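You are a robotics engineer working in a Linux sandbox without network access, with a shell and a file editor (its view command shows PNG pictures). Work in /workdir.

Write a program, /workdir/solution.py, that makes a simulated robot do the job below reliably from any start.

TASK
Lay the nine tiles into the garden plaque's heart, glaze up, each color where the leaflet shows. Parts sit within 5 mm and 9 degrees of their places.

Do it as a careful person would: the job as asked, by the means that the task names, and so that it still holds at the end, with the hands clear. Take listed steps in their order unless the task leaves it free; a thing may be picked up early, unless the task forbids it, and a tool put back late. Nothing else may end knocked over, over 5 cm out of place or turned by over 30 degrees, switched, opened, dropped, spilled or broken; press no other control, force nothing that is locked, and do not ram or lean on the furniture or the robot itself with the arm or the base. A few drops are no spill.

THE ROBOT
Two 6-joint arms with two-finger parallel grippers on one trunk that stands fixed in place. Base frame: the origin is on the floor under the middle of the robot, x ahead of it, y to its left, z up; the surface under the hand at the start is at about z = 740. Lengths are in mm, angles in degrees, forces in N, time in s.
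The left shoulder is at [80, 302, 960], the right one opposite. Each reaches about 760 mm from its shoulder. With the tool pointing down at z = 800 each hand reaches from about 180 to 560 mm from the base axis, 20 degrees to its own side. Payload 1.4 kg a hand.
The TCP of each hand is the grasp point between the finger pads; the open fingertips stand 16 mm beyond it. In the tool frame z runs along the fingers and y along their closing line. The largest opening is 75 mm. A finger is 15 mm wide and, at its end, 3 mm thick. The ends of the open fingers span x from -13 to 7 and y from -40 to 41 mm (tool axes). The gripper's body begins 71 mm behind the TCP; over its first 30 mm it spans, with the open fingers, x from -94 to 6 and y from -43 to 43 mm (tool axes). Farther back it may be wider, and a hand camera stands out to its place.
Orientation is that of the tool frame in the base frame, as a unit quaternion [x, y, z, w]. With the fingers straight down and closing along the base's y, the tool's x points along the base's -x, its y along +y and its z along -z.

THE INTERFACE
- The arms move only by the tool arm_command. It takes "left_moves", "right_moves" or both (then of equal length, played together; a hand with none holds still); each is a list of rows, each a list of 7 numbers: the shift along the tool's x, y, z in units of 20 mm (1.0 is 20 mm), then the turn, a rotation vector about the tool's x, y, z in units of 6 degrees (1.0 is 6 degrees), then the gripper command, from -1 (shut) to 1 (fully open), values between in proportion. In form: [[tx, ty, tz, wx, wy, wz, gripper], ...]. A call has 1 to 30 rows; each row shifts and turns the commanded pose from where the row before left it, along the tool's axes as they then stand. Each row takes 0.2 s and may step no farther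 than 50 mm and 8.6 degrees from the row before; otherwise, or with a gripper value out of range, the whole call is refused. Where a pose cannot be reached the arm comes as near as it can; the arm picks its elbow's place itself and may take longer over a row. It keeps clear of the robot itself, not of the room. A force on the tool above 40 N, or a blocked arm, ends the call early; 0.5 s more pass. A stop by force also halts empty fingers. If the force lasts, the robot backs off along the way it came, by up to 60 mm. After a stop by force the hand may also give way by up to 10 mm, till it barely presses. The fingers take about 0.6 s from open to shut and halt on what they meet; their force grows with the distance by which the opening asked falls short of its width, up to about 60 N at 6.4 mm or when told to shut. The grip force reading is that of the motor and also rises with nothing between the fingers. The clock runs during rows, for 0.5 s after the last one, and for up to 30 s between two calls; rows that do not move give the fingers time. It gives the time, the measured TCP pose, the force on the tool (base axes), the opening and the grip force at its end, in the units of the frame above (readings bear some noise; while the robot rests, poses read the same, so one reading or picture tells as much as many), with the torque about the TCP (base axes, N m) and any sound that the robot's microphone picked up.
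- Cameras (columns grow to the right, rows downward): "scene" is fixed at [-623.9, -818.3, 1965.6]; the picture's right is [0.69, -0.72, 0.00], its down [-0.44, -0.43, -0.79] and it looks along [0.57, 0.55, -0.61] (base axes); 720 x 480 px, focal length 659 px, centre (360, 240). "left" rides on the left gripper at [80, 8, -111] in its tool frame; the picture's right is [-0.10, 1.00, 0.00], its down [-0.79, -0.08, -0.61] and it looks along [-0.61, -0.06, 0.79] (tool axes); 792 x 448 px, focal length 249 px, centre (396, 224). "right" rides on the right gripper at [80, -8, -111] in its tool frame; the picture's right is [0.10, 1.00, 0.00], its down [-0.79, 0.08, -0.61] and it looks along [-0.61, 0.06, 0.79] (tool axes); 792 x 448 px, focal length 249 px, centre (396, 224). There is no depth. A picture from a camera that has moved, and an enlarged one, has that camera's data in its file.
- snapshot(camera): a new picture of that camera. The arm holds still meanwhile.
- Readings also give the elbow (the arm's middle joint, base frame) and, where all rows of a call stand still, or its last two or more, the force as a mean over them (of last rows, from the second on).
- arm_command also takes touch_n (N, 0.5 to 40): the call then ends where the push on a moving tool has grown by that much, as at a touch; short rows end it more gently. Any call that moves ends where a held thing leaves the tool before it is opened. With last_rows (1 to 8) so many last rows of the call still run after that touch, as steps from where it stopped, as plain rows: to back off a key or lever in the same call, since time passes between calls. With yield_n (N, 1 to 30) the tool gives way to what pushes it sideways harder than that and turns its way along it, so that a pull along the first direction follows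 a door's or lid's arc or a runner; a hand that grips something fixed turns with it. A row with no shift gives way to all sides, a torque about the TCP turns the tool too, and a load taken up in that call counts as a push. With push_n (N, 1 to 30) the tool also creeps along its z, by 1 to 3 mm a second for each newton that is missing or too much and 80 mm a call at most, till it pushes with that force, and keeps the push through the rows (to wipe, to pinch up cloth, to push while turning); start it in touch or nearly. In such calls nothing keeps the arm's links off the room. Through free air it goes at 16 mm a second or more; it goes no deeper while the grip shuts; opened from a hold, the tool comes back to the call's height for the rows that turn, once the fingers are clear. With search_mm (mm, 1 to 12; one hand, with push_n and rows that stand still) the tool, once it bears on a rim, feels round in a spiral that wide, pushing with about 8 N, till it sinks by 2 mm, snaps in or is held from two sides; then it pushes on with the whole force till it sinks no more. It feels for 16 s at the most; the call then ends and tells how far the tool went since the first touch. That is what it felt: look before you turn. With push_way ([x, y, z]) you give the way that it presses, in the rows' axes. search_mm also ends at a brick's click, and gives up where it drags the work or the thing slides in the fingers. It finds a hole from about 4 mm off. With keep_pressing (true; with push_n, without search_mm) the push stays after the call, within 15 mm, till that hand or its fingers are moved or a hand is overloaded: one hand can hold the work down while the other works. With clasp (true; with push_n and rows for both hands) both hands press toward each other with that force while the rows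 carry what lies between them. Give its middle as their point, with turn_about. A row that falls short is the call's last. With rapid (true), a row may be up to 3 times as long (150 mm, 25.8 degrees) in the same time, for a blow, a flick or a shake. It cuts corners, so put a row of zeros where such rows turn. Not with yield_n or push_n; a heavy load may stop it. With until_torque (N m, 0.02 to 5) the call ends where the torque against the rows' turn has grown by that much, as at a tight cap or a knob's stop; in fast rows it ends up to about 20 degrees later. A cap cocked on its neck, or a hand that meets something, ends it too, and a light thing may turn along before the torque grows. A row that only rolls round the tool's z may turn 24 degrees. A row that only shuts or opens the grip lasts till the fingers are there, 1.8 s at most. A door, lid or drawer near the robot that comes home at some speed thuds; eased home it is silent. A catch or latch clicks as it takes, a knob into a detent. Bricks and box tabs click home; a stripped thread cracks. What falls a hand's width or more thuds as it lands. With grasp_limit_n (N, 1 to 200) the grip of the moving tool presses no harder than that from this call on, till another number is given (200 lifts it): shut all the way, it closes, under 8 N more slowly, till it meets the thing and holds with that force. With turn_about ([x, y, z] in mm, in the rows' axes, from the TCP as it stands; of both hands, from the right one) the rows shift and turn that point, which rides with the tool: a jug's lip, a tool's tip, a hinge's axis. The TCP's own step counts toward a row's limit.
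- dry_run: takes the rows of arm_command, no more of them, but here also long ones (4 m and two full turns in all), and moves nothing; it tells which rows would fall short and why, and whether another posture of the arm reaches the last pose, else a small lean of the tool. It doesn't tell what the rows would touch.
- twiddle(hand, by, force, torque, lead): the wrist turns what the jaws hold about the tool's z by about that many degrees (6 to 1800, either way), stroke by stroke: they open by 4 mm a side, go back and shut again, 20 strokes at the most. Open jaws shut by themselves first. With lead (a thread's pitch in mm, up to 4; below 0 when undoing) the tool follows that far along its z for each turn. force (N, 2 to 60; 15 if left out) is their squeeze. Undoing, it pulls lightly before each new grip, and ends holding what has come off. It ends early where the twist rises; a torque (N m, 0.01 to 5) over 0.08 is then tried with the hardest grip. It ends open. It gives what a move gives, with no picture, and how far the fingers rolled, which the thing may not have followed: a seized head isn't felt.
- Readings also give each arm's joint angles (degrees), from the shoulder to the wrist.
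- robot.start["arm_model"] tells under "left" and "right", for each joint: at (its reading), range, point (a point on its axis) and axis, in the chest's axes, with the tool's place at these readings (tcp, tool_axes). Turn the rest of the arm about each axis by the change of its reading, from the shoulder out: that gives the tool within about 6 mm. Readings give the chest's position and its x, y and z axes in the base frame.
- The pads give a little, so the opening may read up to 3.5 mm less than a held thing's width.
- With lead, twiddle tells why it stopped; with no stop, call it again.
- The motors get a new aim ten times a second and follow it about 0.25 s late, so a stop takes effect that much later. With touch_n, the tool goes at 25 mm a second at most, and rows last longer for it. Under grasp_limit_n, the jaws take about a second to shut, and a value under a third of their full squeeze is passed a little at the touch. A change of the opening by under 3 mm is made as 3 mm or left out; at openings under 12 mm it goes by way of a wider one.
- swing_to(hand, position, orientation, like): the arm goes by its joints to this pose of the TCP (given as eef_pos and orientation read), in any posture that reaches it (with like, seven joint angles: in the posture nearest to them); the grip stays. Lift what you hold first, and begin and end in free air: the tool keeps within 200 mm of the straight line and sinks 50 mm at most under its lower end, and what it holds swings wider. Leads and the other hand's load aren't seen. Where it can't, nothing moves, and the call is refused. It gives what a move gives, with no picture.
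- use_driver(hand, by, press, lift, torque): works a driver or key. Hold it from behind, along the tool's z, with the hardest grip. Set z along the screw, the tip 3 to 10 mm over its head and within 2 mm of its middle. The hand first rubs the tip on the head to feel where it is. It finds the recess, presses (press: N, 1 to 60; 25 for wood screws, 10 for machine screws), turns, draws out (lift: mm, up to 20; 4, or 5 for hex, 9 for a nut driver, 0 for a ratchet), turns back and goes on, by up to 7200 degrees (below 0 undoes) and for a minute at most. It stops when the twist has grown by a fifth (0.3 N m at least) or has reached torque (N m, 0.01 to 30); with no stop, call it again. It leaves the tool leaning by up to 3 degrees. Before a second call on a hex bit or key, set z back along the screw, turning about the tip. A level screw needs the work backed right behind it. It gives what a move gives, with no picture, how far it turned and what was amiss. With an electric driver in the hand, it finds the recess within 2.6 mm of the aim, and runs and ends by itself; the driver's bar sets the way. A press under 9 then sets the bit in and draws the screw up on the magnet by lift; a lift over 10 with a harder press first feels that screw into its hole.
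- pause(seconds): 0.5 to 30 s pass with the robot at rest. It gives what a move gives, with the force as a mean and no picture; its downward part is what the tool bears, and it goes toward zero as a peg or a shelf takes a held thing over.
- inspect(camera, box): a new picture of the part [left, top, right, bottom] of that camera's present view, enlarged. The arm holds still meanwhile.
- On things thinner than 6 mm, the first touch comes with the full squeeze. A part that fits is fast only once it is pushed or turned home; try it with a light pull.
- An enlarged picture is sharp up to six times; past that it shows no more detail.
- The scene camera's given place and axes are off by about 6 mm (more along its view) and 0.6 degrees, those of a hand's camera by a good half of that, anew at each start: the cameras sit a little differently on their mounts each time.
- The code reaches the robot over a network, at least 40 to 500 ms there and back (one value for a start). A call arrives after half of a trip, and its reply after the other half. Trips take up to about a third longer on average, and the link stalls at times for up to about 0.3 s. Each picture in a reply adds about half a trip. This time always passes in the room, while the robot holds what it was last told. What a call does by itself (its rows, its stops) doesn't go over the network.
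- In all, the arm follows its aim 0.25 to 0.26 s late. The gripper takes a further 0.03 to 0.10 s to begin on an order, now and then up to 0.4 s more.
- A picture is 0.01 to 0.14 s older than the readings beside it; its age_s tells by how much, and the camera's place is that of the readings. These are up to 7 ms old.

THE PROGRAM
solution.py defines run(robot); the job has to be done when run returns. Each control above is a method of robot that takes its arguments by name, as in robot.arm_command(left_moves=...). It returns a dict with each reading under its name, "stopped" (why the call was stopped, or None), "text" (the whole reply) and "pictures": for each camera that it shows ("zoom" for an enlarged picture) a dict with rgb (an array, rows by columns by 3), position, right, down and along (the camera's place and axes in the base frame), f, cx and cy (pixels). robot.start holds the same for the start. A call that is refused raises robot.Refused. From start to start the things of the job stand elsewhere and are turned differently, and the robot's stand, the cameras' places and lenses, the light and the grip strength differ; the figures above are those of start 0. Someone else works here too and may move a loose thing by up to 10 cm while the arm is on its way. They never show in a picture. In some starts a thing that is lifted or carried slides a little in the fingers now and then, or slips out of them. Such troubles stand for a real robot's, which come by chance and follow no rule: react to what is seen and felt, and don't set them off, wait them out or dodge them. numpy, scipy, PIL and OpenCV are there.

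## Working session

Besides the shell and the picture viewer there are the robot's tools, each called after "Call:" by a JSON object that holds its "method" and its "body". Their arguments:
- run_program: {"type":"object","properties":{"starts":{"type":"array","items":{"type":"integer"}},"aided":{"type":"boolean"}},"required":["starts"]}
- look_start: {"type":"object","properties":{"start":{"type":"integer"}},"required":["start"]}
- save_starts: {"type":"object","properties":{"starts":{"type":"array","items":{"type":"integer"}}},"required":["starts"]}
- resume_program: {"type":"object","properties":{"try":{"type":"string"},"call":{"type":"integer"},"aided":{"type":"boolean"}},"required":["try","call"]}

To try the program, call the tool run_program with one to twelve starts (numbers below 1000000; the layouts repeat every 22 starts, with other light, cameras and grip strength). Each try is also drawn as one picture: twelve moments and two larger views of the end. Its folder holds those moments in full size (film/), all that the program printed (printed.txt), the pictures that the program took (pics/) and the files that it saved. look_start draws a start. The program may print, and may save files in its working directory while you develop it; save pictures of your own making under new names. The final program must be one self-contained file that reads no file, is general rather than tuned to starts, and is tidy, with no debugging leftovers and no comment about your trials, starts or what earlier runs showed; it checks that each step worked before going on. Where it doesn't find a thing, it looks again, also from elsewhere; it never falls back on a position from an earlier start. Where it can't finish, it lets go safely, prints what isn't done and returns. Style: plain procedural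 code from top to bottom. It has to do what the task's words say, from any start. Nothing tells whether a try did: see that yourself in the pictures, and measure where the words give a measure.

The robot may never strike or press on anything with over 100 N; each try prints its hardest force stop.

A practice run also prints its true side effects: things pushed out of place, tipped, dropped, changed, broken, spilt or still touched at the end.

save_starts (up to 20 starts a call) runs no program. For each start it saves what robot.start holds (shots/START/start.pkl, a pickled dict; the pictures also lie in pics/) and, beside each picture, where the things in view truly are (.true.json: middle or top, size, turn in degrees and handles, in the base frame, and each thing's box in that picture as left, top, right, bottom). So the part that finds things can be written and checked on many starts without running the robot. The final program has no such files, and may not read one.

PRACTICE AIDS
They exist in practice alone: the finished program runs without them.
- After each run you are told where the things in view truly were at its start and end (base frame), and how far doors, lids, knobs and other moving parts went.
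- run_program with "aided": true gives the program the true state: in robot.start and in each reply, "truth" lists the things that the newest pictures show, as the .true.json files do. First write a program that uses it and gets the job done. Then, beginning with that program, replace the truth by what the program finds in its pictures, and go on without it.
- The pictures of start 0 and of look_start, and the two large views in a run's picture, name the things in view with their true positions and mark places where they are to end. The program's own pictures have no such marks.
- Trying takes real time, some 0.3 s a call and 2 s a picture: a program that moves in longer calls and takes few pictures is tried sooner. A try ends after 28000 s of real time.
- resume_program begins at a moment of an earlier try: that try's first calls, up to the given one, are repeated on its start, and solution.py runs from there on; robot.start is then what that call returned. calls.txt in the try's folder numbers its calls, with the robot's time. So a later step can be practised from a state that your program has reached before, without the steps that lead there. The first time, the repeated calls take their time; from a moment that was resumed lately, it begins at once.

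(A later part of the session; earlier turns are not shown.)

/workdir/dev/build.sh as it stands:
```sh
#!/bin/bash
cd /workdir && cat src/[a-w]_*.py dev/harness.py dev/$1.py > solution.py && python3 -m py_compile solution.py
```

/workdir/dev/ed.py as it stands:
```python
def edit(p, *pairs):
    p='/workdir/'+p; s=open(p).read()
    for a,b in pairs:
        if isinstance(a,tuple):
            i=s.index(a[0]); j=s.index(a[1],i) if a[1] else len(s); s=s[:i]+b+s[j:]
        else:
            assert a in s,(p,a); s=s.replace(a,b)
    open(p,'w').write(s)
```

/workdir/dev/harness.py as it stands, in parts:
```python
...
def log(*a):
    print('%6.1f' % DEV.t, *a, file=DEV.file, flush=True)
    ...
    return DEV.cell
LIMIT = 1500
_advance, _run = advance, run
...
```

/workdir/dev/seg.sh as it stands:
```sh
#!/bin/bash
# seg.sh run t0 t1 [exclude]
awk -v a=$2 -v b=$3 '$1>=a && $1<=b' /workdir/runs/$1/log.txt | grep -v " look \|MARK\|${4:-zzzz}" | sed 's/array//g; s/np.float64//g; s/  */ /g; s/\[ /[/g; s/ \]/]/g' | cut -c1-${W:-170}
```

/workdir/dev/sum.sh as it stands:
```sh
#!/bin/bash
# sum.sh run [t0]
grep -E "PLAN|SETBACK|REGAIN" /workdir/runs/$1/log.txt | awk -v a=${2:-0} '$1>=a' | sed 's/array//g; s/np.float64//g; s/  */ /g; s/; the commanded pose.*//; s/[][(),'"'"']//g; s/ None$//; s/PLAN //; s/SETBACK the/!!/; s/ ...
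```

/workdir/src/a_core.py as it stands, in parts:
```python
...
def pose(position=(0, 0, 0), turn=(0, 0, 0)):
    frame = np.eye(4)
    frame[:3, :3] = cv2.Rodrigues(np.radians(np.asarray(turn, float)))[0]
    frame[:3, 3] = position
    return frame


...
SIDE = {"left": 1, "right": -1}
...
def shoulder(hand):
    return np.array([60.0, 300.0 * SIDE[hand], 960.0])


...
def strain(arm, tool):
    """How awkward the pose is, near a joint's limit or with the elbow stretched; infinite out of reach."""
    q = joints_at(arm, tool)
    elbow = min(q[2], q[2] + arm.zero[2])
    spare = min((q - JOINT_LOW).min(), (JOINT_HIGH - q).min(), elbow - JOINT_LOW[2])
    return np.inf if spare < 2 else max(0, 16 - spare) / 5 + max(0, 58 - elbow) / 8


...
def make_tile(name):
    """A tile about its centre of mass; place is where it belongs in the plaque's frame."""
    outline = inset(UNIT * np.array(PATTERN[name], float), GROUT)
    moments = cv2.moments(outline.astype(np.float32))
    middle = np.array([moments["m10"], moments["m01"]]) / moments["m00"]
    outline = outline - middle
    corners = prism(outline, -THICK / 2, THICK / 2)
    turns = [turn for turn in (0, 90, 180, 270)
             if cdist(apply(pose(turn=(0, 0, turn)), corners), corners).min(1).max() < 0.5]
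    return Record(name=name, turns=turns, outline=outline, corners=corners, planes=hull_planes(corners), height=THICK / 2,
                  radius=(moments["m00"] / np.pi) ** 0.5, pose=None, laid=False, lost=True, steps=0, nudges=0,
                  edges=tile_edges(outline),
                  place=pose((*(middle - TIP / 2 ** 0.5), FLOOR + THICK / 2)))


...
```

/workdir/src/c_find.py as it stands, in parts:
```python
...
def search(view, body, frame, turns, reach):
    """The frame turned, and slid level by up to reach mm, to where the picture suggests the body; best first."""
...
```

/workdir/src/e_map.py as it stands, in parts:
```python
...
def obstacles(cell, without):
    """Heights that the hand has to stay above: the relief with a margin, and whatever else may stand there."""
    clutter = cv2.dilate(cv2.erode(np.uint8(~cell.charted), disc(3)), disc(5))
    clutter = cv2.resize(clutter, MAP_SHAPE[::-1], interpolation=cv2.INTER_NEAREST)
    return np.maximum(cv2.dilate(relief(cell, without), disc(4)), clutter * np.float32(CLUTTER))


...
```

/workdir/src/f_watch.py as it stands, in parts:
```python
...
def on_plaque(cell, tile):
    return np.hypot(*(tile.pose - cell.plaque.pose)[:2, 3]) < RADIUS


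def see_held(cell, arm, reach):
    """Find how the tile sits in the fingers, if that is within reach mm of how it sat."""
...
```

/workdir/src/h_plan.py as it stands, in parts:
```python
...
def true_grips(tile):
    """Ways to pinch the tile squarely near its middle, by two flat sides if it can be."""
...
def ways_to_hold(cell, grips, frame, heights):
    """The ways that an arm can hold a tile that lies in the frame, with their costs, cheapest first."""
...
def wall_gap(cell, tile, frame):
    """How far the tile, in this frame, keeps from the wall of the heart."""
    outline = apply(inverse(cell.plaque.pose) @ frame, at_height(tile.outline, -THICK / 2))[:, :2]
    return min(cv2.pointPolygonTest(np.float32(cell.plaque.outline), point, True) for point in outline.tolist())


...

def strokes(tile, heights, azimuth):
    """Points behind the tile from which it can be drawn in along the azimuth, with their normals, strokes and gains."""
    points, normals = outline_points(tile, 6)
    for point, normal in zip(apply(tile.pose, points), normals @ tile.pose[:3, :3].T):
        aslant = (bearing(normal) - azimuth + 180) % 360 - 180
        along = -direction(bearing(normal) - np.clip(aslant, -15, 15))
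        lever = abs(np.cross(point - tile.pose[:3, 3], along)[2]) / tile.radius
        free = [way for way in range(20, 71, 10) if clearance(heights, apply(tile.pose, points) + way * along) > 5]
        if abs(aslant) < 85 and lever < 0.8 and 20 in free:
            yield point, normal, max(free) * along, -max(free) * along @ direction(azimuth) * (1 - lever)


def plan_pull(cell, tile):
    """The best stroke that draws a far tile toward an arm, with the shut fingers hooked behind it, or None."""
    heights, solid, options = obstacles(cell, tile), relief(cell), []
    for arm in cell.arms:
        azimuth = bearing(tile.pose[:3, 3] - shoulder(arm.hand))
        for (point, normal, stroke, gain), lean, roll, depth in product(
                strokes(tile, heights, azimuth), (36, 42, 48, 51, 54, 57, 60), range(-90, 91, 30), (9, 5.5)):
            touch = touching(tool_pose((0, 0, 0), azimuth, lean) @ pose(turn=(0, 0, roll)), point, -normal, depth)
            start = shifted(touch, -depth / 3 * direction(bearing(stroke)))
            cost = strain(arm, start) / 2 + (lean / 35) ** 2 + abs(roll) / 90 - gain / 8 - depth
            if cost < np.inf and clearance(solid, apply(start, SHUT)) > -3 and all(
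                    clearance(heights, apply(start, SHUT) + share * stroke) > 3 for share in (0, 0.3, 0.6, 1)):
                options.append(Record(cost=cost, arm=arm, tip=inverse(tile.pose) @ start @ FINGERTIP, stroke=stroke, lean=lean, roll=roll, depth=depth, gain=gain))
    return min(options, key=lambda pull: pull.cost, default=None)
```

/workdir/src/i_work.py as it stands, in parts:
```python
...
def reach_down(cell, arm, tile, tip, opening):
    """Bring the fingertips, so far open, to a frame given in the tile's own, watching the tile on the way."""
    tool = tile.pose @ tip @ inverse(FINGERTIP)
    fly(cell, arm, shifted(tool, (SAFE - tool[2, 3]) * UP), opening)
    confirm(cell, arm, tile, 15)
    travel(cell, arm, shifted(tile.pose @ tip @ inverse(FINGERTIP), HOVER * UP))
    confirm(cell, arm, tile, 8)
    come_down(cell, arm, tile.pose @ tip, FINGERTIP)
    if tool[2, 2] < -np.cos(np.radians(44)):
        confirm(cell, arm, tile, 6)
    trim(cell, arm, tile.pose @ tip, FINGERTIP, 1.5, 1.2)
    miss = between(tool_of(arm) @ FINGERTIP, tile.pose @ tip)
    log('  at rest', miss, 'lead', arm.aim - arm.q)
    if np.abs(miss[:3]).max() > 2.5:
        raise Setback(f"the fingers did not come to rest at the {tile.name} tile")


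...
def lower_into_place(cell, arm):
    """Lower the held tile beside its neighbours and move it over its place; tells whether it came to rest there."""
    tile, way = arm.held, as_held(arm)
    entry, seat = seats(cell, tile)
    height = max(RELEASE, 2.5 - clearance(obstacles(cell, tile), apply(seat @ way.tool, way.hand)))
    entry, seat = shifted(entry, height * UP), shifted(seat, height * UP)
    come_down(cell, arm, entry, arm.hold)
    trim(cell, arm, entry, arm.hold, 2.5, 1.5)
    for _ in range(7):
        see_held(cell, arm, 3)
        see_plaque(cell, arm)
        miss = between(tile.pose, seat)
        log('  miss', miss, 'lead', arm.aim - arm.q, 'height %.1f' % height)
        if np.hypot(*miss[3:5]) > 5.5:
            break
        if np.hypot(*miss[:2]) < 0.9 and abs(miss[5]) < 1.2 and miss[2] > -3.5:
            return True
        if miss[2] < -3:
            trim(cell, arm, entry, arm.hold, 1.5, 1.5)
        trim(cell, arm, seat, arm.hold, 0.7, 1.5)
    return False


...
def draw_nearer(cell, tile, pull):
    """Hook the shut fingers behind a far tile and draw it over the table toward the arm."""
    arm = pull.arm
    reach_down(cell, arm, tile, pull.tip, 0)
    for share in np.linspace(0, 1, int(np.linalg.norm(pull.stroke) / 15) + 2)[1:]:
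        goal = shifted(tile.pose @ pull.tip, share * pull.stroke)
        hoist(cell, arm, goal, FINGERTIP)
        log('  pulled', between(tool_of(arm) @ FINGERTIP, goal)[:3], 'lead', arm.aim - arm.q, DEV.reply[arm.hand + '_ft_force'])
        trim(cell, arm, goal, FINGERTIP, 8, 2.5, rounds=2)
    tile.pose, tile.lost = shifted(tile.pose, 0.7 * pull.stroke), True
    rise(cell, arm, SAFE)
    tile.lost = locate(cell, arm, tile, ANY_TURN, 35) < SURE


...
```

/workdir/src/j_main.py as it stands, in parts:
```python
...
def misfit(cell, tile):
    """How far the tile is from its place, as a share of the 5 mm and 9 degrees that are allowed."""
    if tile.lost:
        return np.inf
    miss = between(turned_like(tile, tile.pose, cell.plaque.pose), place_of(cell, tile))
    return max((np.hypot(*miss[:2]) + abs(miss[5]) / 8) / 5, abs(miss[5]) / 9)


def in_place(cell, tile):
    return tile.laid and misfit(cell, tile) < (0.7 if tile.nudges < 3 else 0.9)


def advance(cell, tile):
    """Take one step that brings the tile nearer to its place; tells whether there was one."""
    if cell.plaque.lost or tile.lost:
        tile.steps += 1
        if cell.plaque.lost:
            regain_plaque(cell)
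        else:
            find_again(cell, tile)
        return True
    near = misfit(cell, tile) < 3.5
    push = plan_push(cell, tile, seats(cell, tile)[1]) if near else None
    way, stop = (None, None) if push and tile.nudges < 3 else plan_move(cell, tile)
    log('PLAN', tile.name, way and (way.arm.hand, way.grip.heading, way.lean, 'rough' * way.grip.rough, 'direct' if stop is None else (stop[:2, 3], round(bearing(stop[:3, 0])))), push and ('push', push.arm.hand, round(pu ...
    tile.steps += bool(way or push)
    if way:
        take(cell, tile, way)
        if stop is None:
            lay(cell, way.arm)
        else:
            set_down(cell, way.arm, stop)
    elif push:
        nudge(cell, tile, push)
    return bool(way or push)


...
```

```bash
cd /workdir/dev; python3 - <<'E'
from ed import edit
edit('src/h_plan.py',
 ('cost = strain(arm, start) / 2 + (lean / 35) ** 2 + abs(roll) / 90 - gain / 8 - depth','cost = strain(arm, start) / 2 + (lean / 45) ** 6 + abs(roll) / 90 - gain / 8 - depth'),
 ('''def strokes(tile''','''def out_of_easy_reach(cell, tile):
    if on_plaque(cell, tile) or min(np.hypot(*(tile.pose[:3, 3] - shoulder(hand))[:2]) for hand in SIDE) < 560:
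        return False
    return all(cost > 4.5 for cost, _ in ways_to_hold(cell, true_grips(tile), tile.pose, obstacles(cell, tile)))


def strokes(tile'''))
edit('src/a_core.py',('steps=0, nudges=0,','steps=0, nudges=0, pulls=0,'))
edit('src/i_work.py',
 ('''    arm = pull.arm
    reach_down(cell, arm, tile, pull.tip, 0)
''','''    arm = pull.arm
    tile.pulls += 1
    reach_down(cell, arm, tile, pull.tip, 0)
'''),
 ('if np.abs(miss[:3]).max() > 2.5:','if np.abs(miss[:3]).max() > (2.5 if opening else 4):'),
 ('''    for _ in range(7):
        see_held(cell, arm, 3)''','''    for count in range(8):
        see_held(cell, arm, 3)'''),
 ('''        if np.hypot(*miss[:2]) < 0.9 and abs(miss[5]) < 1.2 and miss[2] > -3.5:
            return True
''','''        fits = wall_gap(cell, tile, tile.pose) > min(1.1, wall_gap(cell, tile, seat) - 0.5)
        log('   gap %.1f' % wall_gap(cell, tile, tile.pose))
        if fits and max(np.hypot(*miss[:2]), 0.75 * abs(miss[5])) < 1 + 0.2 * count and miss[2] > -3.5:
            return True
'''))
edit('src/j_main.py',
 ('< (0.7 if tile.nudges < 3 else 0.9)','< (0.8 if tile.nudges < 3 else 0.92)'),
 ('''    near = misfit(cell, tile) < 3.5
''','''    pull = plan_pull(cell, tile) if tile.pulls < 5 and out_of_easy_reach(cell, tile) else None
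    if pull:
        log('PLAN', tile.name, 'pull d %d' % np.hypot(*(tile.pose[:3, 3] - shoulder(pull.arm.hand))[:2]), pull.lean, pull.roll, pull.depth, round(pull.gain))
        draw_nearer(cell, tile, pull)
        return True
    near = misfit(cell, tile) < 3.5
'''))
edit('dev/harness.py',('LIMIT = 1500','LIMIT = 2000'))
E
./build.sh x0
```

```text
(no output)
```

Call:
{"method": "run_program", "body": {"starts": [0,3,5,9,13,17]}}

```text
start 0: the program ran to its end; ended at 1642 s after 891 calls; force stops 0; side effects: none; picture: runs/029_start0/film.png
truly, at the start (base frame, mm): teal mosaic tile middle [350.0, 309.0, 747.0], turned -9.0 degrees; orange mosaic tile middle [445.0, 375.0, 747.0], turned -142.0 degrees; green mosaic tile middle [685.0, 405.0, 747.0], turned 87.0 degrees; yellow mosaic tile middle [604.0, 328.0, 747.0], turned -25.0 degrees; pink mosaic tile middle [412.0, 541.0, 747.0], turned -139.0 degrees; blue mosaic tile middle [339.0, -201.0, 747.0], turned -73.0 degrees; red mosaic tile middle [482.0, -195.0, 747.0], turned -89.0 degrees; purple mosaic tile middle [502.0, -126.0, 747.0], turned 70.0 degrees; white mosaic tile middle [602.0, -191.0, 747.0], turned -65.0 degrees; green candle jar middle [465.0, -515.0, 771.0], turned -90.0 degrees; purple candle jar middle [515.0, -430.0, 771.0], turned -90.0 degrees; blue candle jar middle [560.0, -515.0, 771.0], turned -90.0 degrees; garden plaque middle [515.0, 100.0, 749.0], turned -90.0 degrees; wick bar middle [575.0, -600.0, 748.0], turned 2.0 degrees; wick bar middle [580.0, -648.0, 748.0], turned -1.0 degrees
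truly, at the end (base frame, mm): teal mosaic tile middle [479.0, 120.0, 760.0], turned -44.0 degrees; orange mosaic tile middle [571.0, 63.0, 760.0], turned -45.0 degrees; green mosaic tile middle [495.0, 63.0, 760.0], turned -44.0 degrees; yellow mosaic tile middle [538.0, 33.0, 760.0], turned -45.0 degrees; pink mosaic tile middle [571.0, 139.0, 760.0], turned -44.0 degrees; blue mosaic tile middle [478.0, 82.0, 760.0], turned -45.0 degrees; red mosaic tile middle [534.0, 176.0, 760.0], turned -44.0 degrees; purple mosaic tile middle [528.0, 31.0, 760.0], turned -45.0 degrees; white mosaic tile middle [535.0, 101.0, 760.0], turned -45.0 degrees; green candle jar middle [465.0, -515.0, 771.0], turned -90.0 degrees; purple candle jar middle [515.0, -430.0, 771.0], turned -90.0 degrees; blue candle jar middle [560.0, -515.0, 771.0], turned -90.0 degrees; wick bar middle [575.0, -600.0, 748.0], turned 2.0 degrees; wick bar middle [580.0, -648.0, 748.0], turned -1.0 degrees; wick bar middle [575.0, -696.0, 748.0], turned 1.0 degrees; wick bar middle [580.0, -744.0, 748.0], turned -2.0 degrees
Not done: these tiles are not in their places: yellow.

start 3: the program ran to its end; ended at 1786 s after 882 calls; force stops 0; side effects: none; picture: runs/029_start3/film.png
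truly, at the start (base frame, mm): teal mosaic tile middle [562.0, 161.0, 747.0], turned 89.0 degrees; orange mosaic tile middle [560.0, 329.0, 747.0], turned 66.0 degrees; green mosaic tile middle [321.0, 184.0, 747.0], turned -86.0 degrees; yellow mosaic tile middle [752.0, 206.0, 747.0], turned -123.0 degrees; pink mosaic tile middle [455.0, 347.0, 747.0], turned -41.0 degrees; blue mosaic tile middle [337.0, -144.0, 747.0], turned 107.0 degrees; red mosaic tile middle [545.0, -374.0, 747.0], turned 2.0 degrees; purple mosaic tile middle [512.0, -268.0, 747.0], turned 89.0 degrees; white mosaic tile middle [760.0, -371.0, 747.0], turned 59.0 degrees; green candle jar middle [515.0, -665.0, 771.0], turned -90.0 degrees; purple candle jar middle [565.0, -580.0, 771.0], turned -90.0 degrees
truly, at the end (base frame, mm): teal mosaic tile middle [527.0, -31.0, 760.0], turned -44.0 degrees; orange mosaic tile middle [620.0, -89.0, 760.0], turned -45.0 degrees; green mosaic tile middle [547.0, -90.0, 760.0], turned -45.0 degrees; yellow mosaic tile middle [588.0, -122.0, 760.0], turned -45.0 degrees; pink mosaic tile middle [620.0, -13.0, 760.0], turned -47.0 degrees; blue mosaic tile middle [527.0, -70.0, 760.0], turned 133.0 degrees; red mosaic tile middle [586.0, 27.0, 760.0], turned -47.0 degrees; purple mosaic tile middle [578.0, -121.0, 760.0], turned -45.0 degrees; white mosaic tile middle [583.0, -52.0, 760.0], turned 135.0 degrees; purple candle jar middle [565.0, -580.0, 771.0], turned -90.0 degrees; green candle jar middle [515.0, -665.0, 771.0], turned -90.0 degrees; blue candle jar middle [610.0, -665.0, 771.0], turned -90.0 degrees; wick bar middle [625.0, -750.0, 748.0], turned 2.0 degrees
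All nine tiles lie in their places.

start 5: the program ran to its end; ended at 1070 s after 467 calls; force stops 0; side effects: none; picture: runs/029_start5/film.png
truly, at the start (base frame, mm): teal mosaic tile middle [619.0, 323.0, 747.0], turned 44.0 degrees; orange mosaic tile middle [499.0, 406.0, 747.0], turned 145.0 degrees; green mosaic tile middle [341.0, 250.0, 747.0], turned -69.0 degrees; yellow mosaic tile middle [344.0, 174.0, 747.0], turned -13.0 degrees; pink mosaic tile middle [360.0, 504.0, 747.0], turned 157.0 degrees; blue mosaic tile middle [483.0, -116.0, 747.0], turned -179.0 degrees; red mosaic tile middle [528.0, -310.0, 747.0], turned 84.0 degrees; purple mosaic tile middle [362.0, -114.0, 747.0], turned 169.0 degrees; white mosaic tile middle [637.0, -167.0, 747.0], turned -44.0 degrees; green candle jar middle [465.0, -565.0, 771.0], turned -90.0 degrees; purple candle jar middle [515.0, -480.0, 771.0], turned -90.0 degrees; blue candle jar middle [560.0, -565.0, 771.0], turned -90.0 degrees; wick bar middle [575.0, -650.0, 748.0], turned 2.0 degrees; wick bar middle [580.0, -698.0, 748.0], turned -1.0 degrees
truly, at the end (base frame, mm): teal mosaic tile middle [479.0, 70.0, 760.0], turned -45.0 degrees; orange mosaic tile middle [573.0, 13.0, 760.0], turned -45.0 degrees; green mosaic tile middle [496.0, 11.0, 760.0], turned -45.0 degrees; yellow mosaic tile middle [538.0, -20.0, 760.0], turned -45.0 degrees; pink mosaic tile middle [570.0, 88.0, 760.0], turned -46.0 degrees; blue mosaic tile middle [477.0, 31.0, 760.0], turned 136.0 degrees; red mosaic tile middle [534.0, 126.0, 760.0], turned -45.0 degrees; purple mosaic tile middle [527.0, -21.0, 760.0], turned -45.0 degrees; white mosaic tile middle [533.0, 50.0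, 760.0], turned -45.0 degrees; green candle jar middle [465.0, -565.0, 771.0], turned -90.0 degrees; purple candle jar middle [515.0, -480.0, 771.0], turned -90.0 degrees; blue candle jar middle [560.0, -565.0, 771.0], turned -90.0 degrees; wick bar middle [575.0, -650.0, 748.0], turned 2.0 degrees; wick bar middle [580.0, -698.0, 748.0], turned -1.0 degrees; wick bar middle [575.0, -746.0, 748.0], turned 1.0 degrees
All nine tiles lie in their places.

start 9: the program ran to its end; ended at 1115 s after 595 calls; force stops 0; side effects: none; picture: runs/029_start9/film.png
truly, at the start (base frame, mm): teal mosaic tile middle [286.0, -42.0, 747.0], turned 166.0 degrees; orange mosaic tile middle [395.0, 146.0, 747.0], turned 53.0 degrees; green mosaic tile middle [560.0, 171.0, 747.0], turned -50.0 degrees; yellow mosaic tile middle [609.0, 256.0, 747.0], turned -80.0 degrees; pink mosaic tile middle [467.0, 249.0, 747.0], turned -81.0 degrees; blue mosaic tile middle [382.0, -288.0, 747.0], turned -30.0 degrees; red mosaic tile middle [567.0, -364.0, 747.0], turned -57.0 degrees; purple mosaic tile middle [708.0, -430.0, 747.0], turned -40.0 degrees; white mosaic tile middle [698.0, -328.0, 747.0], turned 177.0 degrees; garden plaque middle [515.0, -100.0, 749.0], turned -90.0 degrees
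truly, at the end (base frame, mm): teal mosaic tile middle [479.0, -83.0, 760.0], turned -45.0 degrees; orange mosaic tile middle [572.0, -138.0, 760.0], turned -44.0 degrees; green mosaic tile middle [498.0, -139.0, 760.0], turned -46.0 degrees; yellow mosaic tile middle [539.0, -172.0, 760.0], turned -45.0 degrees; pink mosaic tile middle [571.0, -61.0, 760.0], turned -45.0 degrees; blue mosaic tile middle [478.0, -120.0, 760.0], turned -44.0 degrees; red mosaic tile middle [534.0, -25.0, 760.0], turned -45.0 degrees; purple mosaic tile middle [527.0, -170.0, 760.0], turned -45.0 degrees; white mosaic tile middle [534.0, -101.0, 760.0], turned -135.0 degrees; purple candle jar middle [515.0, -630.0, 771.0], turned -90.0 degrees; green candle jar middle [465.0, -715.0, 771.0], turned -90.0 degrees; blue candle jar middle [560.0, -715.0, 771.0], turned -90.0 degrees; wick bar middle [575.0, -800.0, 748.0], turned 2.0 degrees
All nine tiles lie in their places.

start 13: the program ran to its end; ended at 1282 s after 608 calls; force stops 0; side effects: none; picture: runs/029_start13/film.png
truly, at the start (base frame, mm): teal mosaic tile middle [543.0, 89.0, 747.0], turned -5.0 degrees; orange mosaic tile middle [275.0, 102.0, 747.0], turned 13.0 degrees; green mosaic tile middle [720.0, 125.0, 747.0], turned 129.0 degrees; yellow mosaic tile middle [593.0, 206.0, 747.0], turned -105.0 degrees; pink mosaic tile middle [278.0, 228.0, 747.0], turned 57.0 degrees; blue mosaic tile middle [301.0, -305.0, 747.0], turned -76.0 degrees; red mosaic tile middle [529.0, -369.0, 747.0], turned -71.0 degrees; purple mosaic tile middle [621.0, -309.0, 747.0], turned -155.0 degrees; white mosaic tile middle [563.0, -490.0, 747.0], turned -20.0 degrees; garden plaque middle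 [515.0, -100.0, 749.0], turned -90.0 degrees
truly, at the end (base frame, mm): teal mosaic tile middle [478.0, -81.0, 760.0], turned -45.0 degrees; orange mosaic tile middle [570.0, -138.0, 760.0], turned -45.0 degrees; green mosaic tile middle [495.0, -138.0, 760.0], turned -43.0 degrees; yellow mosaic tile middle [540.0, -171.0, 760.0], turned -45.0 degrees; pink mosaic tile middle [573.0, -61.0, 760.0], turned -44.0 degrees; blue mosaic tile middle [479.0, -118.0, 760.0], turned -45.0 degrees; red mosaic tile middle [534.0, -26.0, 760.0], turned -44.0 degrees; purple mosaic tile middle [529.0, -171.0, 760.0], turned -45.0 degrees; white mosaic tile middle [535.0, -99.0, 760.0], turned 45.0 degrees; purple candle jar middle [515.0, -630.0, 771.0], turned -90.0 degrees; green candle jar middle [465.0, -715.0, 771.0], turned -90.0 degrees; blue candle jar middle [560.0, -715.0, 771.0], turned -90.0 degrees; wick bar middle [575.0, -800.0, 748.0], turned 2.0 degrees
All nine tiles lie in their places.

start 17: the program ran to its end; ended at 1373 s after 645 calls; force stops 0; side effects: none; picture: runs/029_start17/film.png
truly, at the start (base frame, mm): teal mosaic tile middle [563.0, 151.0, 747.0], turned 37.0 degrees; orange mosaic tile middle [403.0, 151.0, 747.0], turned 44.0 degrees; green mosaic tile middle [721.0, 204.0, 747.0], turned -102.0 degrees; yellow mosaic tile middle [443.0, 241.0, 747.0], turned -91.0 degrees; pink mosaic tile middle [724.0, 319.0, 747.0], turned 101.0 degrees; blue mosaic tile middle [374.0, -276.0, 747.0], turned -71.0 degrees; red mosaic tile middle [530.0, -335.0, 747.0], turned 61.0 degrees; purple mosaic tile middle [573.0, -227.0, 747.0], turned -146.0 degrees; white mosaic tile middle [353.0, -390.0, 747.0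], turned 59.0 degrees; garden plaque middle [515.0, -50.0, 749.0], turned -90.0 degrees
truly, at the end (base frame, mm): teal mosaic tile middle [480.0, -29.0, 760.0], turned -45.0 degrees; orange mosaic tile middle [572.0, -91.0, 760.0], turned -46.0 degrees; green mosaic tile middle [496.0, -87.0, 760.0], turned -45.0 degrees; yellow mosaic tile middle [538.0, -120.0, 760.0], turned -45.0 degrees; pink mosaic tile middle [571.0, -12.0, 760.0], turned -45.0 degrees; blue mosaic tile middle [477.0, -68.0, 760.0], turned -45.0 degrees; red mosaic tile middle [536.0, 26.0, 760.0], turned -45.0 degrees; purple mosaic tile middle [526.0, -120.0, 760.0], turned -44.0 degrees; white mosaic tile middle [533.0, -51.0, 760.0], turned 45.0 degrees; purple candle jar middle [515.0, -580.0, 771.0], turned -90.0 degrees; green candle jar middle [465.0, -665.0, 771.0], turned -90.0 degrees; blue candle jar middle [560.0, -665.0, 771.0], turned -90.0 degrees; wick bar middle [575.0, -750.0, 748.0], turned 2.0 degrees; wick bar middle [580.0, -798.0, 748.0], turned -1.0 degrees
All nine tiles lie in their places.
```

```bash
cd /workdir/dev; ls ../runs/029_start0; for s in 0 3 5 9 13 17; do echo "== $s"; ./sum.sh 029_start$s; done
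```

```text
calls.txt
film
film.png
log.pkl
log.txt
pics
printed.txt
solution.py
== 0
 205.1 green pull d 658 42 -90 9 59| 255.7 green pull d 601 42 0 9 58| 298.1 green left 225 37 350. 0. 0| 336.7 green left 45 21 direct| 386.9 blue left 225 32 direct| 438.6 teal left 90 8 direct| 502.7 white right 0 42 direct| 577.3 !! white did not come to rest over its place| 593 white left 0 21 direct| 666.7 red right 45 0 350. 0. 0| 715.2 red left 45 15 direct| 785.6 pink left 135 0 350. 0. -105| 830.5 pink left 330 32 direct| 898.5 purple right 315 15 350. 0. 0| 946 purple right 90 27 direct| 998.1 yellow left 0 32 direct|1066.8 yellow None push left 7.3 -6.5 -6.47 z 758 lean 27|1099.6 yellow None push left 7.4 -6.34 -6.26 z 758 lean 27|1134.8 yellow None push left 7.2 -6.33 -6.3 z 758 lean 27|1169.2 yellow None push left 7.3 -6.27 -6.24 z 758 lean 27|1203.9 yellow None push left 7.4 -6.17 -6.2 z 758 lean 27|1242.1 yellow None|1242.1 orange left 135 0 350. 0. -105|1289.7 yellow None|1289.7 orange left 330 37 direct|1323.7 !! left arm row 6 left hand: the held thing left the tool|1330.4 yellow None|1338.7 yellow None|1338.7 orange left 337.5 32 direct|1396.3 yellow None|1405.1 red None push left 4.9 4.63 -7.03 z 762 lean 9|1464.4 yellow None|1473.6 red None push left 4.9 4.61 -7. z 761.6 lean 8|1530.3 yellow None|1540.3 red None push left 5.4 4.59 -6.94 z 762 lean 9|1600.5 yellow None
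== 3
 259.2 green left 45 0 375. 0. 0| 302.5 green right 45 15 direct| 393 blue right 45 15 direct| 471.3 teal left 270 21 375. 0. 0| 522.4 teal right 90 21 direct| 616.1 teal None push left 1.1 -7.94 -7.13 z 758 lean 37| 675 white pull d 692 54 60 9 43| 740.4 white right 0 50 direct| 767.5 !! right arm row 7 right hand: the held thing left the tool| 778.3 white right 0 46 direct| 807.2 !! fingers did not close on the white tile| 814.2 white right 0 50 direct| 905.4 red right 45 37 direct| 917.4 !! red is not where it was seen| 929.6 red pull d 565 36 0 9 64| 979.7 red right 37.5 42 direct|1065.2 pink left 135 0 375. 0. -150|1121.2 pink right 112.5 42 direct|1226.8 purple right 315 0 direct|1313.6 yellow pull d 717 60 -90 5.5 63|1382 yellow left 135 50 375. 0. -105|1427.1 yellow right 67.5 27 direct|1500 !! yellow does not come level over its place|1521.8 yellow right 67.5 27 direct|1600.5 orange left 315 21 375. 0. 0|1653.8 orange right 112.5 37 direct
== 5
 192.9 green left 45 21 direct| 278.4 blue right 45 27 direct| 369.4 teal left 270 21 direct| 441.7 white right 180 37 direct| 517.8 red right 225 8 325. 0. 165| 560.3 red left 45 15 direct| 651.4 pink left 322.5 32 direct| 726.1 purple right 135 32 direct| 815.4 yellow right 67.5 27 direct| 906.8 orange left 315 42 direct
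== 9
 199.7 green left 45 15 300. 75. 0| 234 green right 45 8 direct| 303.9 blue right 45 0 direct| 347.4 teal left 90 0 350. 25. -135| 394.1 teal right 90 8 direct| 419.8 !! teal is not where it was seen| 432.1 teal right 82.5 0 rough 350. 25. 0| 473 teal right 90 8 direct| 490.7 !! right arm row 6 right hand: the held thing left the tool| 501.4 teal right 90 8 direct| 546.6 white right 180 42 direct| 591.9 red right 45 21 direct| 640.6 pink left 135 0 350. 25. -165| 686.9 pink right 127.5 32 direct| 762.5 purple right 22.5 42 direct| 820 yellow left 67.5 27 350. 25. 165| 869.4 yellow right 315 0 direct| 954.2 orange left 315 0 375. 50. 0|1003.5 orange right 315 0 direct
== 13
 240.5 green pull d 674 48 90 9 53| 283.3 green left 225 42 350. 25. 15| 327.1 green right 45 8 direct| 395.5 blue right 45 0 direct| 454.4 teal left 90 0 350. 25. -135| 480.2 !! teal is not where it was seen| 587.7 teal left 90 0 350. 25. -135| 642.1 teal right 90 8 direct| 719.6 white right 270 21 direct| 771.8 red right 45 21 direct| 830.1 pink left 315 0 350. 25. 0| 879 pink right 127.5 37 direct| 953.1 purple right 135 27 direct|1004.8 yellow left 135 27 350. 25. 90|1063.8 yellow right 315 0 direct|1147.1 orange right 315 0 direct
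== 17
 229.2 green pull d 652 42 90 9 62| 283.2 green left 45 42 direct| 351 blue right 225 8 direct| 426.6 teal left 270 15 325. 25. 0| 476.1 teal right 90 15 direct| 542.4 white right 0 21 direct| 607.7 red right 225 0 325. 25. 180| 653.8 red left 45 27 direct| 738.7 pink pull d 665 48 90 9 65| 786.8 pink pull d 594 42 0 9 65| 836.5 pink left 315 46 direct| 925.1 purple right 135 15 direct| 984 yellow left 0 0 325. 25. 0|1040.8 yellow right 0 21 direct|1136.6 orange left 315 0 350. 75. 0|1188.8 orange right 127.5 32 direct|1271.5 orange None push right 8.8 -6.73 4.63 z 761.5 lean 27
```

View /workdir/runs/029_start0/film.png

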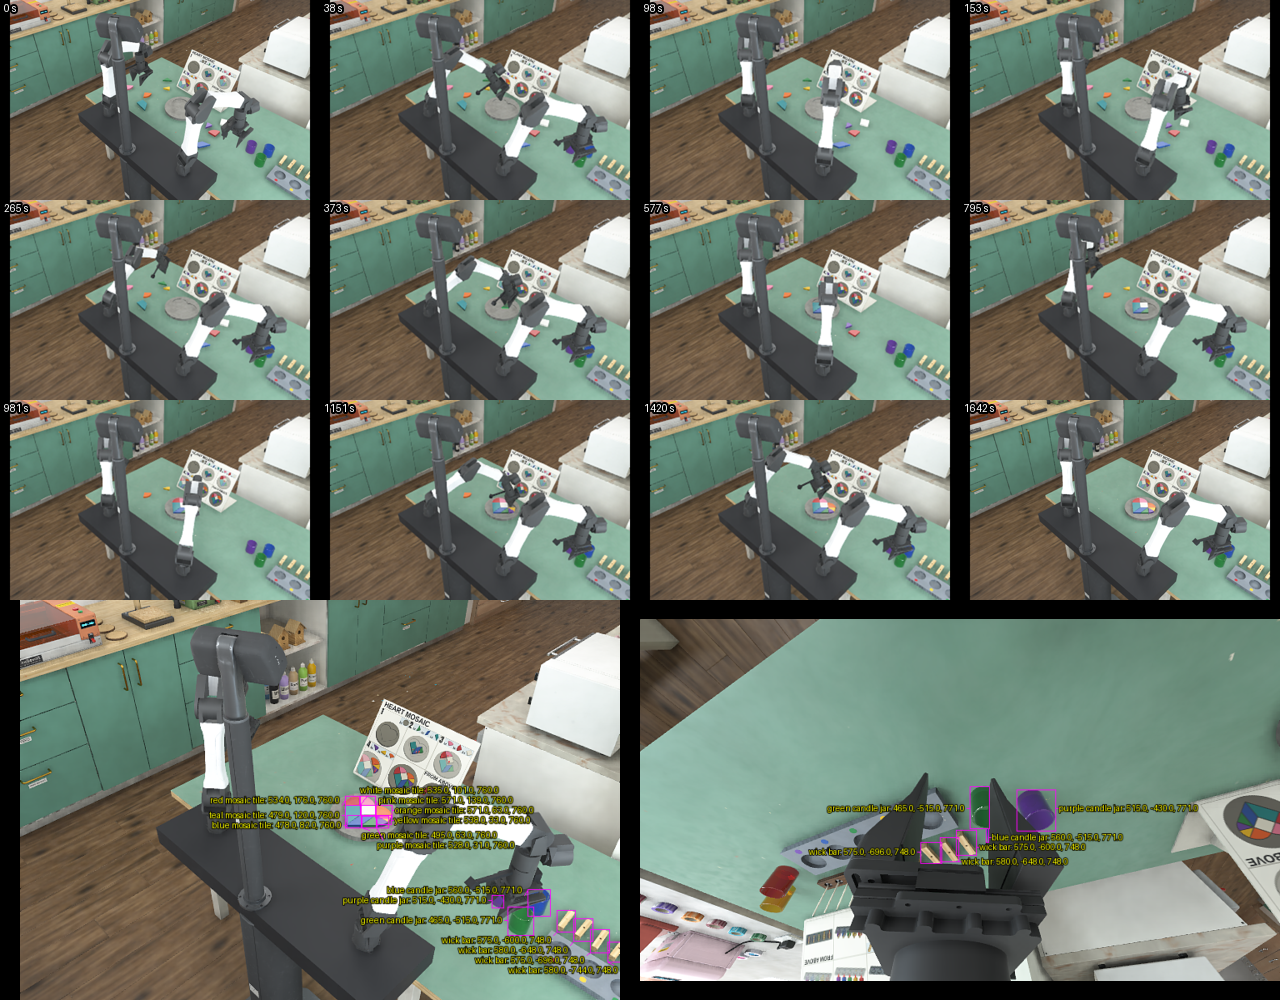

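```bash
cd /workdir/dev; W=150 ./seg.sh 029_start0 1030 1140 "propped\|plaque"; echo ...; W=150 ./seg.sh 029_start0 1390 1475 "propped\|plaque"
```

```text
1036.3 held yellow 1.0 [1.18 -1.62 -1.21 -1.02 -1.15 -1.63] lvl [1.67 0.04] depth 5.6
1036.3 moved green [1.07 -0.15 0.3] place [-1.47 1.42 0.83]
1036.3 moved purple [1.49 1.51 0.09] place [3.45 1.38 1.3]
1036.3 entry [6.21 -0.05] seat [1.87 2.81] wall 2.0 tiles -0.0
1046.3 down [0.65 -0.52 0.13 1.26 0.1 0.01] lead [0.07 0.69 -0.26 -0.62 0.11 -0.19]
1047.8 held yellow 1.0 [-0.02 0.16 0.01 0.08 -0.09 0.01] lvl [1.27 -0.49] depth 5.6
1047.8 miss [-4.4 3.64 -0.95 1.23 0.55 0.03] lead [0.01 -0.07 -0.23 -0.54 -0. -0.16] height 10.0
1047.8 gap -3.9
1055.6 held yellow 0.86 [1.7 -0.8 -0.82 -0.54 0.05 1.23] lvl [0.24 -1.39] depth 4.8
1055.6 moved purple [-3.28 -0.42 1.38] place [0.34 1.58 2.66]
1055.6 miss [-0.52 1.41 1.67 1.14 -0.85 -1.31] lead [-0.05 -0.18 -0.15 -0.15 -0. -0.2] height 10.0
1055.6 gap 0.9
1060.7 held yellow 1.0 [-1.38 0.33 0.49 0.13 0.12 -1.54] lvl [-0.2 -0.7] depth 5.3
1060.7 miss [1.11 -0.52 -1.33 0.39 -0.64 1.58] lead [0.03 -0.14 -0.2 -0.19 0. -0.03] height 10.0
1060.7 gap 2.9
1066.8 moved purple [-0.2 0.4 -2.41] place [0.13 1.97 0.24]
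1066.8 locate yellow 1.0 [-2.75 3.09 0. -0. 0. 1.91] cam [0. -0. -0.] place [-1.99 6.43 0. 0.32]
1066.8 entry [2.68 -0.02] seat [-0.33 0.81] wall 2.1 tiles 1.5
1066.8 PLAN yellow None ('push', 'left', (7.3), ([-6.5 , -6.47]), 'z 758.0', 'lean 27')
1072.2 locate yellow 0.97 [-0.04 -0.13 -0. 0. -0. 0.04] cam [0. -0. -0.] place [-2.03 6.3 0. 0.37]
1076.4 locate yellow 0.99 [0. -0.19 0. -0. -0. -0.06] cam [0. -0. -0.] place [-1.86 6.01 0. 0.49]
1082.4 down [-0.64 -0.69 -0.33 -0.38 -0.89 0.14] lead [-0.16 1.04 -0.1 -0.36 0.1 0.28]
1082.4 locate yellow 1.0 [0.29 -0.18 -0. 0. 0. -1.12] cam [-0. 0. 0.] place [-1.63 6.14 -0. -0.29]
1087.6 at rest [-1.11 -0.78 0.68 -0.36 -0.56 -0.33] lead [0.09 -0.22 -0.08 0.01 0.11 -0.19]
1090.6 pushed [-0.67 -0.76 -0.14] lead [0.27 -0.3 0.43 -0.4 0.09 0.06]
1095.1 pushed [-0.5 0.29 1.28] lead [0.17 0.06 -0.28 0.31 0. -0.06]
1099.6 locate yellow 0.97 [-0.44 -0.05 0. 0. -0. 0.42] cam [0. -0. -0.] place [-2.06 6.09 0. 0.13]
1099.6 entry [2.48 -0.03] seat [-0.33 0.81] wall 2.1 tiles 1.6
1099.6 PLAN yellow None ('push', 'left', (7.4), ([-6.34, -6.26]), 'z 758.0', 'lean 27')
1104.9 locate yellow 0.96 [-0.11 0.04 0. 0. -0. 0.27] cam [0. -0. -0.] place [-2.17 6.13 0. 0.4]
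1109.0 locate yellow 1.0 [0.14 -0.14 0. -0. 0. -0.34] cam [0. -0. -0.] place [-1.89 5.96 0. 0.2]
1116.1 down [1.16 -0.78 1.02 -0.67 -1.17 -0.15] lead [-0.21 0.82 -0.12 -0.52 -0.06 -0.19]
1116.1 locate yellow 1.0 [0.09 -0.05 -0. 0. 0. -1.24] cam [-0. 0. 0.] place [-1.91 6.12 -0. -0.33]
1121.6 at rest [-1.4 -0.36 0.59 -0.37 -0.3 -0.1] lead [-0. 0.06 -0.38 0.39 0.04 -0.11]
1126.0 pushed [-0.62 0.15 0.1] lead [0.22 0.06 -0.29 0.42 -0.06 0.1]
1128.9 pushed [0.54 -0.16 0.39] lead [0.21 0.03 -0.02 -0.17 0.04 -0.05]
1134.8 locate yellow 0.96 [-0.15 0.26 0. 0. -0. 0.48] cam [0. -0. -0.] place [-2.11 6.25 0. 0.3]
1134.8 entry [2.4 -0.01] seat [-0.34 0.82] wall 2.2 tiles 1.7
1134.8 PLAN yellow None ('push', 'left', (7.2), ([-6.33, -6.3]), 'z 758.0', 'lean 27')
...
1390.0 held orange 0.91 [-0.05 0.12 0.05 0.03 0.05 -0.] lvl [-1.35 -0.41] depth 7.4
1390.0 miss [0.2 -0.48 0.72 -0.68 -1.24 -0.06] lead [0.26 -0.27 -0.26 -0.48 -0.39 -0.01] height 10.0
1390.0 gap 1.7
1396.3 moved yellow [-0.64 -1.65 -0.1] place [-3.15 4.12 0.32]
1396.3 locate orange 0.99 [-0.94 0.41 0. -0. -0. 0.37] cam [0. -0. -0.] place [-2.21 1.61 0. 0.42]
1396.3 entry [1.39 -5.15] seat [-0.36 0.81] wall 2.2 tiles 1.1
1396.3 PLAN yellow None None
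1405.1 locate green 1.0 [0.06 0.02 0. -0. -0. 0.06] cam [0. -0. -0.] place [-2. 1.78 0. 0.63]
1405.1 locate blue 0.99 [0.16 0.07 -0. -0. -0. -0.04] cam [0. -0. -0.] place [0.53 0.98 0. -0.31]
1405.1 locate teal 0.99 [0.16 0.09 -0. -0. -0. 0.04] cam [0. -0. -0.] place [0.41 0.29 0. 0.78]
1405.1 locate white 1.0 [0.27 0.81 -0. 0. 0. 0.07] cam [-0. -0. -0.] place [-0.22 1.85 0. 0.52]
1405.1 locate red 0.98 [-2.01 0.05 3.19 0.65 1.32 -0.38] cam [0. -0. -0.] place [-2.97 -0.29 3.19 0.07]
1405.1 locate pink 1.0 [-0.03 0.16 0. -0. -0. 0.07] cam [0. 0. -0.] place [-2.68 0.83 0. 0.41]
1405.1 locate purple 1.0 [0.36 0.39 0. 0. -0. -0.14] cam [0. 0. -0.] place [-0.94 2.36 -0. 0.25]
1405.1 locate yellow 1.0 [0.3 0.16 -0. -0. -0. 0.24] cam [-0. -0. 0.] place [-3.13 4.34 -0. 0.32]
1405.1 locate orange 1.0 [0.01 -0.03 -0. 0. 0. -0.12] cam [-0. 0. 0.] place [-2.2 1.42 -0. 1.04]
1405.1 entry [-1.43 5.36] seat [-0.37 -0.86] wall 1.8 tiles -0.9
1405.1 PLAN red None ('push', 'left', (4.9), ([4.63, -7.03]), 'z 762.0', 'lean 9')
1434.5 moved yellow [0.66 0.24 1.09] place [-2.72 4.44 1.26]
1434.5 locate red 0.95 [1.3 -0. -3.19 -0.64 -1.32 0.67] cam [0. 0. 0.] place [-1.68 -0.29 -0. 0.75]
1439.0 locate red 1.0 [1.14 0.06 0. 0. 0. -2.49] cam [0. -0. -0.] place [-0.12 -0.36 0. -1.26]
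1445.3 down [-1.75 0.69 -1.39 -0.4 0.07 -0.35] lead [-0.35 1.27 -0.33 0.19 -0.19 -0.51]
1445.3 moved red [-1.33 -0.1 3.21] place [-1.45 -0.47 1.95]
1445.3 locate red 0.97 [0.41 0.23 -0. 0. 0. -1.5] cam [-0. -0. 0.] place [-1.05 -0.23 -0. 0.45]
1452.4 at rest [0.51 -0.67 -1.1 -0.38 -1.01 -0.13] lead [-0.17 0.01 0.04 -0.06 -0.08 -0.08]
1455.4 pushed [-1.12 -1.12 -1.29] lead [0.1 -0.03 0.05 -0.09 -0.1 -0.1]
1458.3 pushed [0.21 0.49 -1.24] lead [0.2 -0.12 0.07 -0.17 0.01 -0.1]
1464.4 locate red 0.98 [-0.56 -0.25 0. -0. -0. 0.48] cam [-0. -0. 0.] place [-1.74 -0.3 -0. 0.58]
1464.4 entry [1.01 -5.57] seat [-0.84 0.73] wall 2.1 tiles 1.0
1464.4 PLAN yellow None None
1473.6 moved orange [0.04 0.99 1.26] place [-2.21 1.71 1.34]
1473.6 locate green 0.99 [-0.03 0.2 -0. 0. 0. 0.16] cam [0. -0. -0.] place [-2.14 1.93 0. 0.61]
1473.6 locate blue 0.99 [-0.03 0.1 -0. 0. 0. -0.09] cam [0. 0. -0.] place [0.31 1.04 0. -0.33]
1473.6 locate teal 1.0 [-0.02 0.1 -0. 0. 0. 0.05] cam [0. -0. -0.] place [0.23 0.29 0. 0.77]
1473.6 locate white 1.0 [-0.1 0.25 -0. 0. 0. 0.07] cam [0. -0. -0.] place [-0.58 1.29 0. 0.56]
1473.6 locate red 0.99 [-1.93 0.03 2.87 0.5 1.15 -0.36] cam [0. -0. -0.] place [-2.88 -0.3 2.87 0.08]
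1473.6 locate pink 0.95 [-0.13 -0.69 -0. -0. -0. -1.3] cam [0. -0. -0.] place [-2.8 -0.12 0. -1.24]
1473.6 locate purple 1.0 [0.14 0.41 -0. 0. -0. -0.09] cam [-0. 0. -0.] place [-1.18 2.41 -0. 0.26]
1473.6 locate yellow 1.0 [0.09 0.27 0. -0. 0. 0.15] cam [-0. -0. 0.] place [-3.34 4.44 -0. 0.21]
1473.6 locate orange 1.0 [-0.07 -0.1 0. 0. -0. -0.14] cam [-0. 0. 0.] place [-2.33 1.46 -0. 1.05]
1473.6 entry [-1.16 5.13] seat [-0.32 -0.87] wall 1.8 tiles -0.6
1473.6 PLAN red None ('push', 'left', (4.9), ([4.61, -7.]), 'z 761.6', 'lean 8')
```

```bash
cd /workdir/dev; cat > st1.py <<'E'
import re,glob,sys,numpy as np
np.set_printoptions(precision=1,suppress=True,linewidth=150)
num=lambda s:np.array([float(x) for x in re.findall(r'-?\d+\.?\d*',s)])
rows={}
for d in sum([sorted(glob.glob('/workdir/runs/%s_start*'%a)) for a in sys.argv[1:]],[]):
    L=[l for l in open(d+'/log.txt') if ' look ' not in l and 'MARK' not in l]
    last=None;n=0
    for l in L:
        if 'PLAN' in l: plan=l;last=None;n=0
        if ' held ' in l: held=l
        if ' miss ' in l: last=l;n+=1
        if 'SETBACK' in l: last=None
        if ' locate ' in l and last:
            b=re.findall(r'\[([^\]]*)\]',l);name=l.split()[2];sh=num(b[0]);pl=num(b[2]) if len(b)>2 else None
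            lean=re.search(r'\), (\d+), ',plan).group(1)
            rows.setdefault(name,[]).append((np.hypot(*sh[:2]),'%s l%s n%d sh %s place %s d%s'%(d[-8:].strip('_'),lean,n,sh[[0,1,2,5]],pl,held.split()[-1]),n))
            last=None
for k,v in rows.items():
    print(k,'shift',np.array([x[0] for x in v]),'rounds',[x[2] for x in v])
    for x in v:
        if x[0]>2: print('    ',x[1])
E
python3 st1.py 025 029
```

```text
blue shift [1.3 0.3 0.2 0.5 0.5 0.5 0.8 0.2 0.4 0.3 0.5 0.7] rounds [1, 3, 3, 3, 3, 6, 3, 3, 4, 5, 3, 3]
teal shift [0.6 1.  0.3 0.3 0.2 0.8 0.6 0.6 0.2 5.3 0.2 1.1] rounds [4, 3, 2, 1, 3, 3, 3, 3, 2, 4, 2, 2]
     9_start3 l21 n4 sh [ 2.7  4.6 -0.  -0.3] place [ 4.   3.1 -0.  -0.6] d8.4
white shift [0.2 0.4 0.3 1.6 0.2 0.7 0.2 1.2 3.7 0.3 0.5 0.6] rounds [2, 2, 6, 5, 9, 4, 3, 2, 3, 4, 2, 2]
     start17 l21 n3 sh [-2.7 -2.5 -0.  -0.5] place [-1.6 -0.9 -0.  -0.2] d7.3
red shift [0.2 0.7 1.9 0.9 1.1 1.3 0.4 0.9 1.5 3.7 0.8 1.1] rounds [4, 2, 4, 2, 6, 3, 3, 3, 3, 3, 3, 3]
     9_start3 l42 n3 sh [ 3.3 -1.7  0.  -1.1] place [ 2.5 -2.3  0.  -1. ] d13.7
pink shift [1.8 0.6 2.3 0.5 3.1 1.6 2.1 0.7 0.8 2.8 1.2 0.8] rounds [2, 2, 2, 4, 2, 7, 3, 3, 4, 4, 2, 3]
     start12 l37 n2 sh [-2.3  0.2  0.   0.2] place [-2.6 -0.2  0.  -0.3] d8.3
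     5_start3 l46 n2 sh [-0.2 -3.1 -0.  -1.3] place [-0.6 -3.  -0.  -1.2] d6.1
     9_start0 l32 n3 sh [-1.7  1.2 -0.  -0.5] place [-2.5  0.5 -0.  -0.6] d6.8
     9_start3 l42 n4 sh [-2.6 -1.1  0.  -2.2] place [-3.2 -1.4  0.  -1.9] d8.3
purple shift [3.3 0.4 0.9 1.3 2.2 1.6 1.1 2.8 0.7 0.8 2.6] rounds [2, 2, 2, 10, 11, 2, 2, 1, 2, 3, 2]
     5_start0 l27 n2 sh [-2.8  1.7  0.   0.2] place [-1.3  2.5  0.  -0.2] d5.5
     5_start3 l0 n11 sh [-2.2  0.5 -0.  -0.9] place [-1.9  1.3 -0.  -0.4] d4.6
     start17 l15 n1 sh [-2.7  0.7  0.  -0.2] place [-1.9  0.7  0.   0.2] d5.1
     9_start9 l42 n2 sh [-2.4  0.8 -0.  -0.1] place [-1.4  0.7 -0.  -0. ] d8.8
yellow shift [1.8 0.1 0.5 0.4 2.9 4.1 0.5 2.2 0.6 1.8 3. ] rounds [1, 4, 3, 2, 3, 3, 3, 4, 3, 4, 3]
     5_start5 l32 n3 sh [-2.6  1.3  0.   3.5] place [-3.4  1.9  0.   3.4] d7.5
     9_start0 l32 n3 sh [-2.8  3.1  0.   1.9] place [-2.   6.4  0.   0.3] d5.3
     start17 l21 n4 sh [-2.1  0.3  0.  -0.5] place [-2.4  1.8  0.   0.7] d6.7
     9_start9 l0 n3 sh [-2.8 -1.1 -0.  -0.7] place [-2.9 -0.7 -0.  -0.7] d6.4
orange shift [1.8 0.5 3.1 1.4 1.  2.3 3.1 2.4 1.4 0.8] rounds [5, 10, 2, 2, 3, 3, 2, 3, 3, 3]
     start12 l42 n2 sh [-2.1  2.3  0.  -0.2] place [-2.2  2.   0.  -0.5] d7.9
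     start13 l0 n3 sh [-2.3  0.1  0.  -0.1] place [-2.9 -0.1  0.  -0.3] d7.9
     start17 l32 n2 sh [-1.5 -2.7 -0.  -0.8] place [-1.8 -3.3 -0.  -0.6] d8.1
     9_start3 l37 n3 sh [-1.6 -1.9  0.   0. ] place [-3.3 -1.1  0.   0.1] d7.7
green shift [1.3 1.9 1.  1.5 2.1 2.1 2.3 3.9 0.8 1.6 0.4] rounds [4, 3, 2, 4, 1, 1, 3, 4, 4, 2, 4]
     5_start5 l21 n1 sh [-2.   0.5  0.   0.4] place [-1.4  0.6  0.   0.3] d5.0
     9_start0 l21 n1 sh [-1.8  1.1 -0.   0.5] place [-2.   2.  -0.   0.5] d7.0
     start13 l8 n3 sh [-2.1  0.8  0.   2.1] place [-1.4  1.2  0.   2.1] d7.4
     start17 l42 n4 sh [-2.1  3.3  0.   0.2] place [-2.   3.4  0.   0.2] d6.9
```

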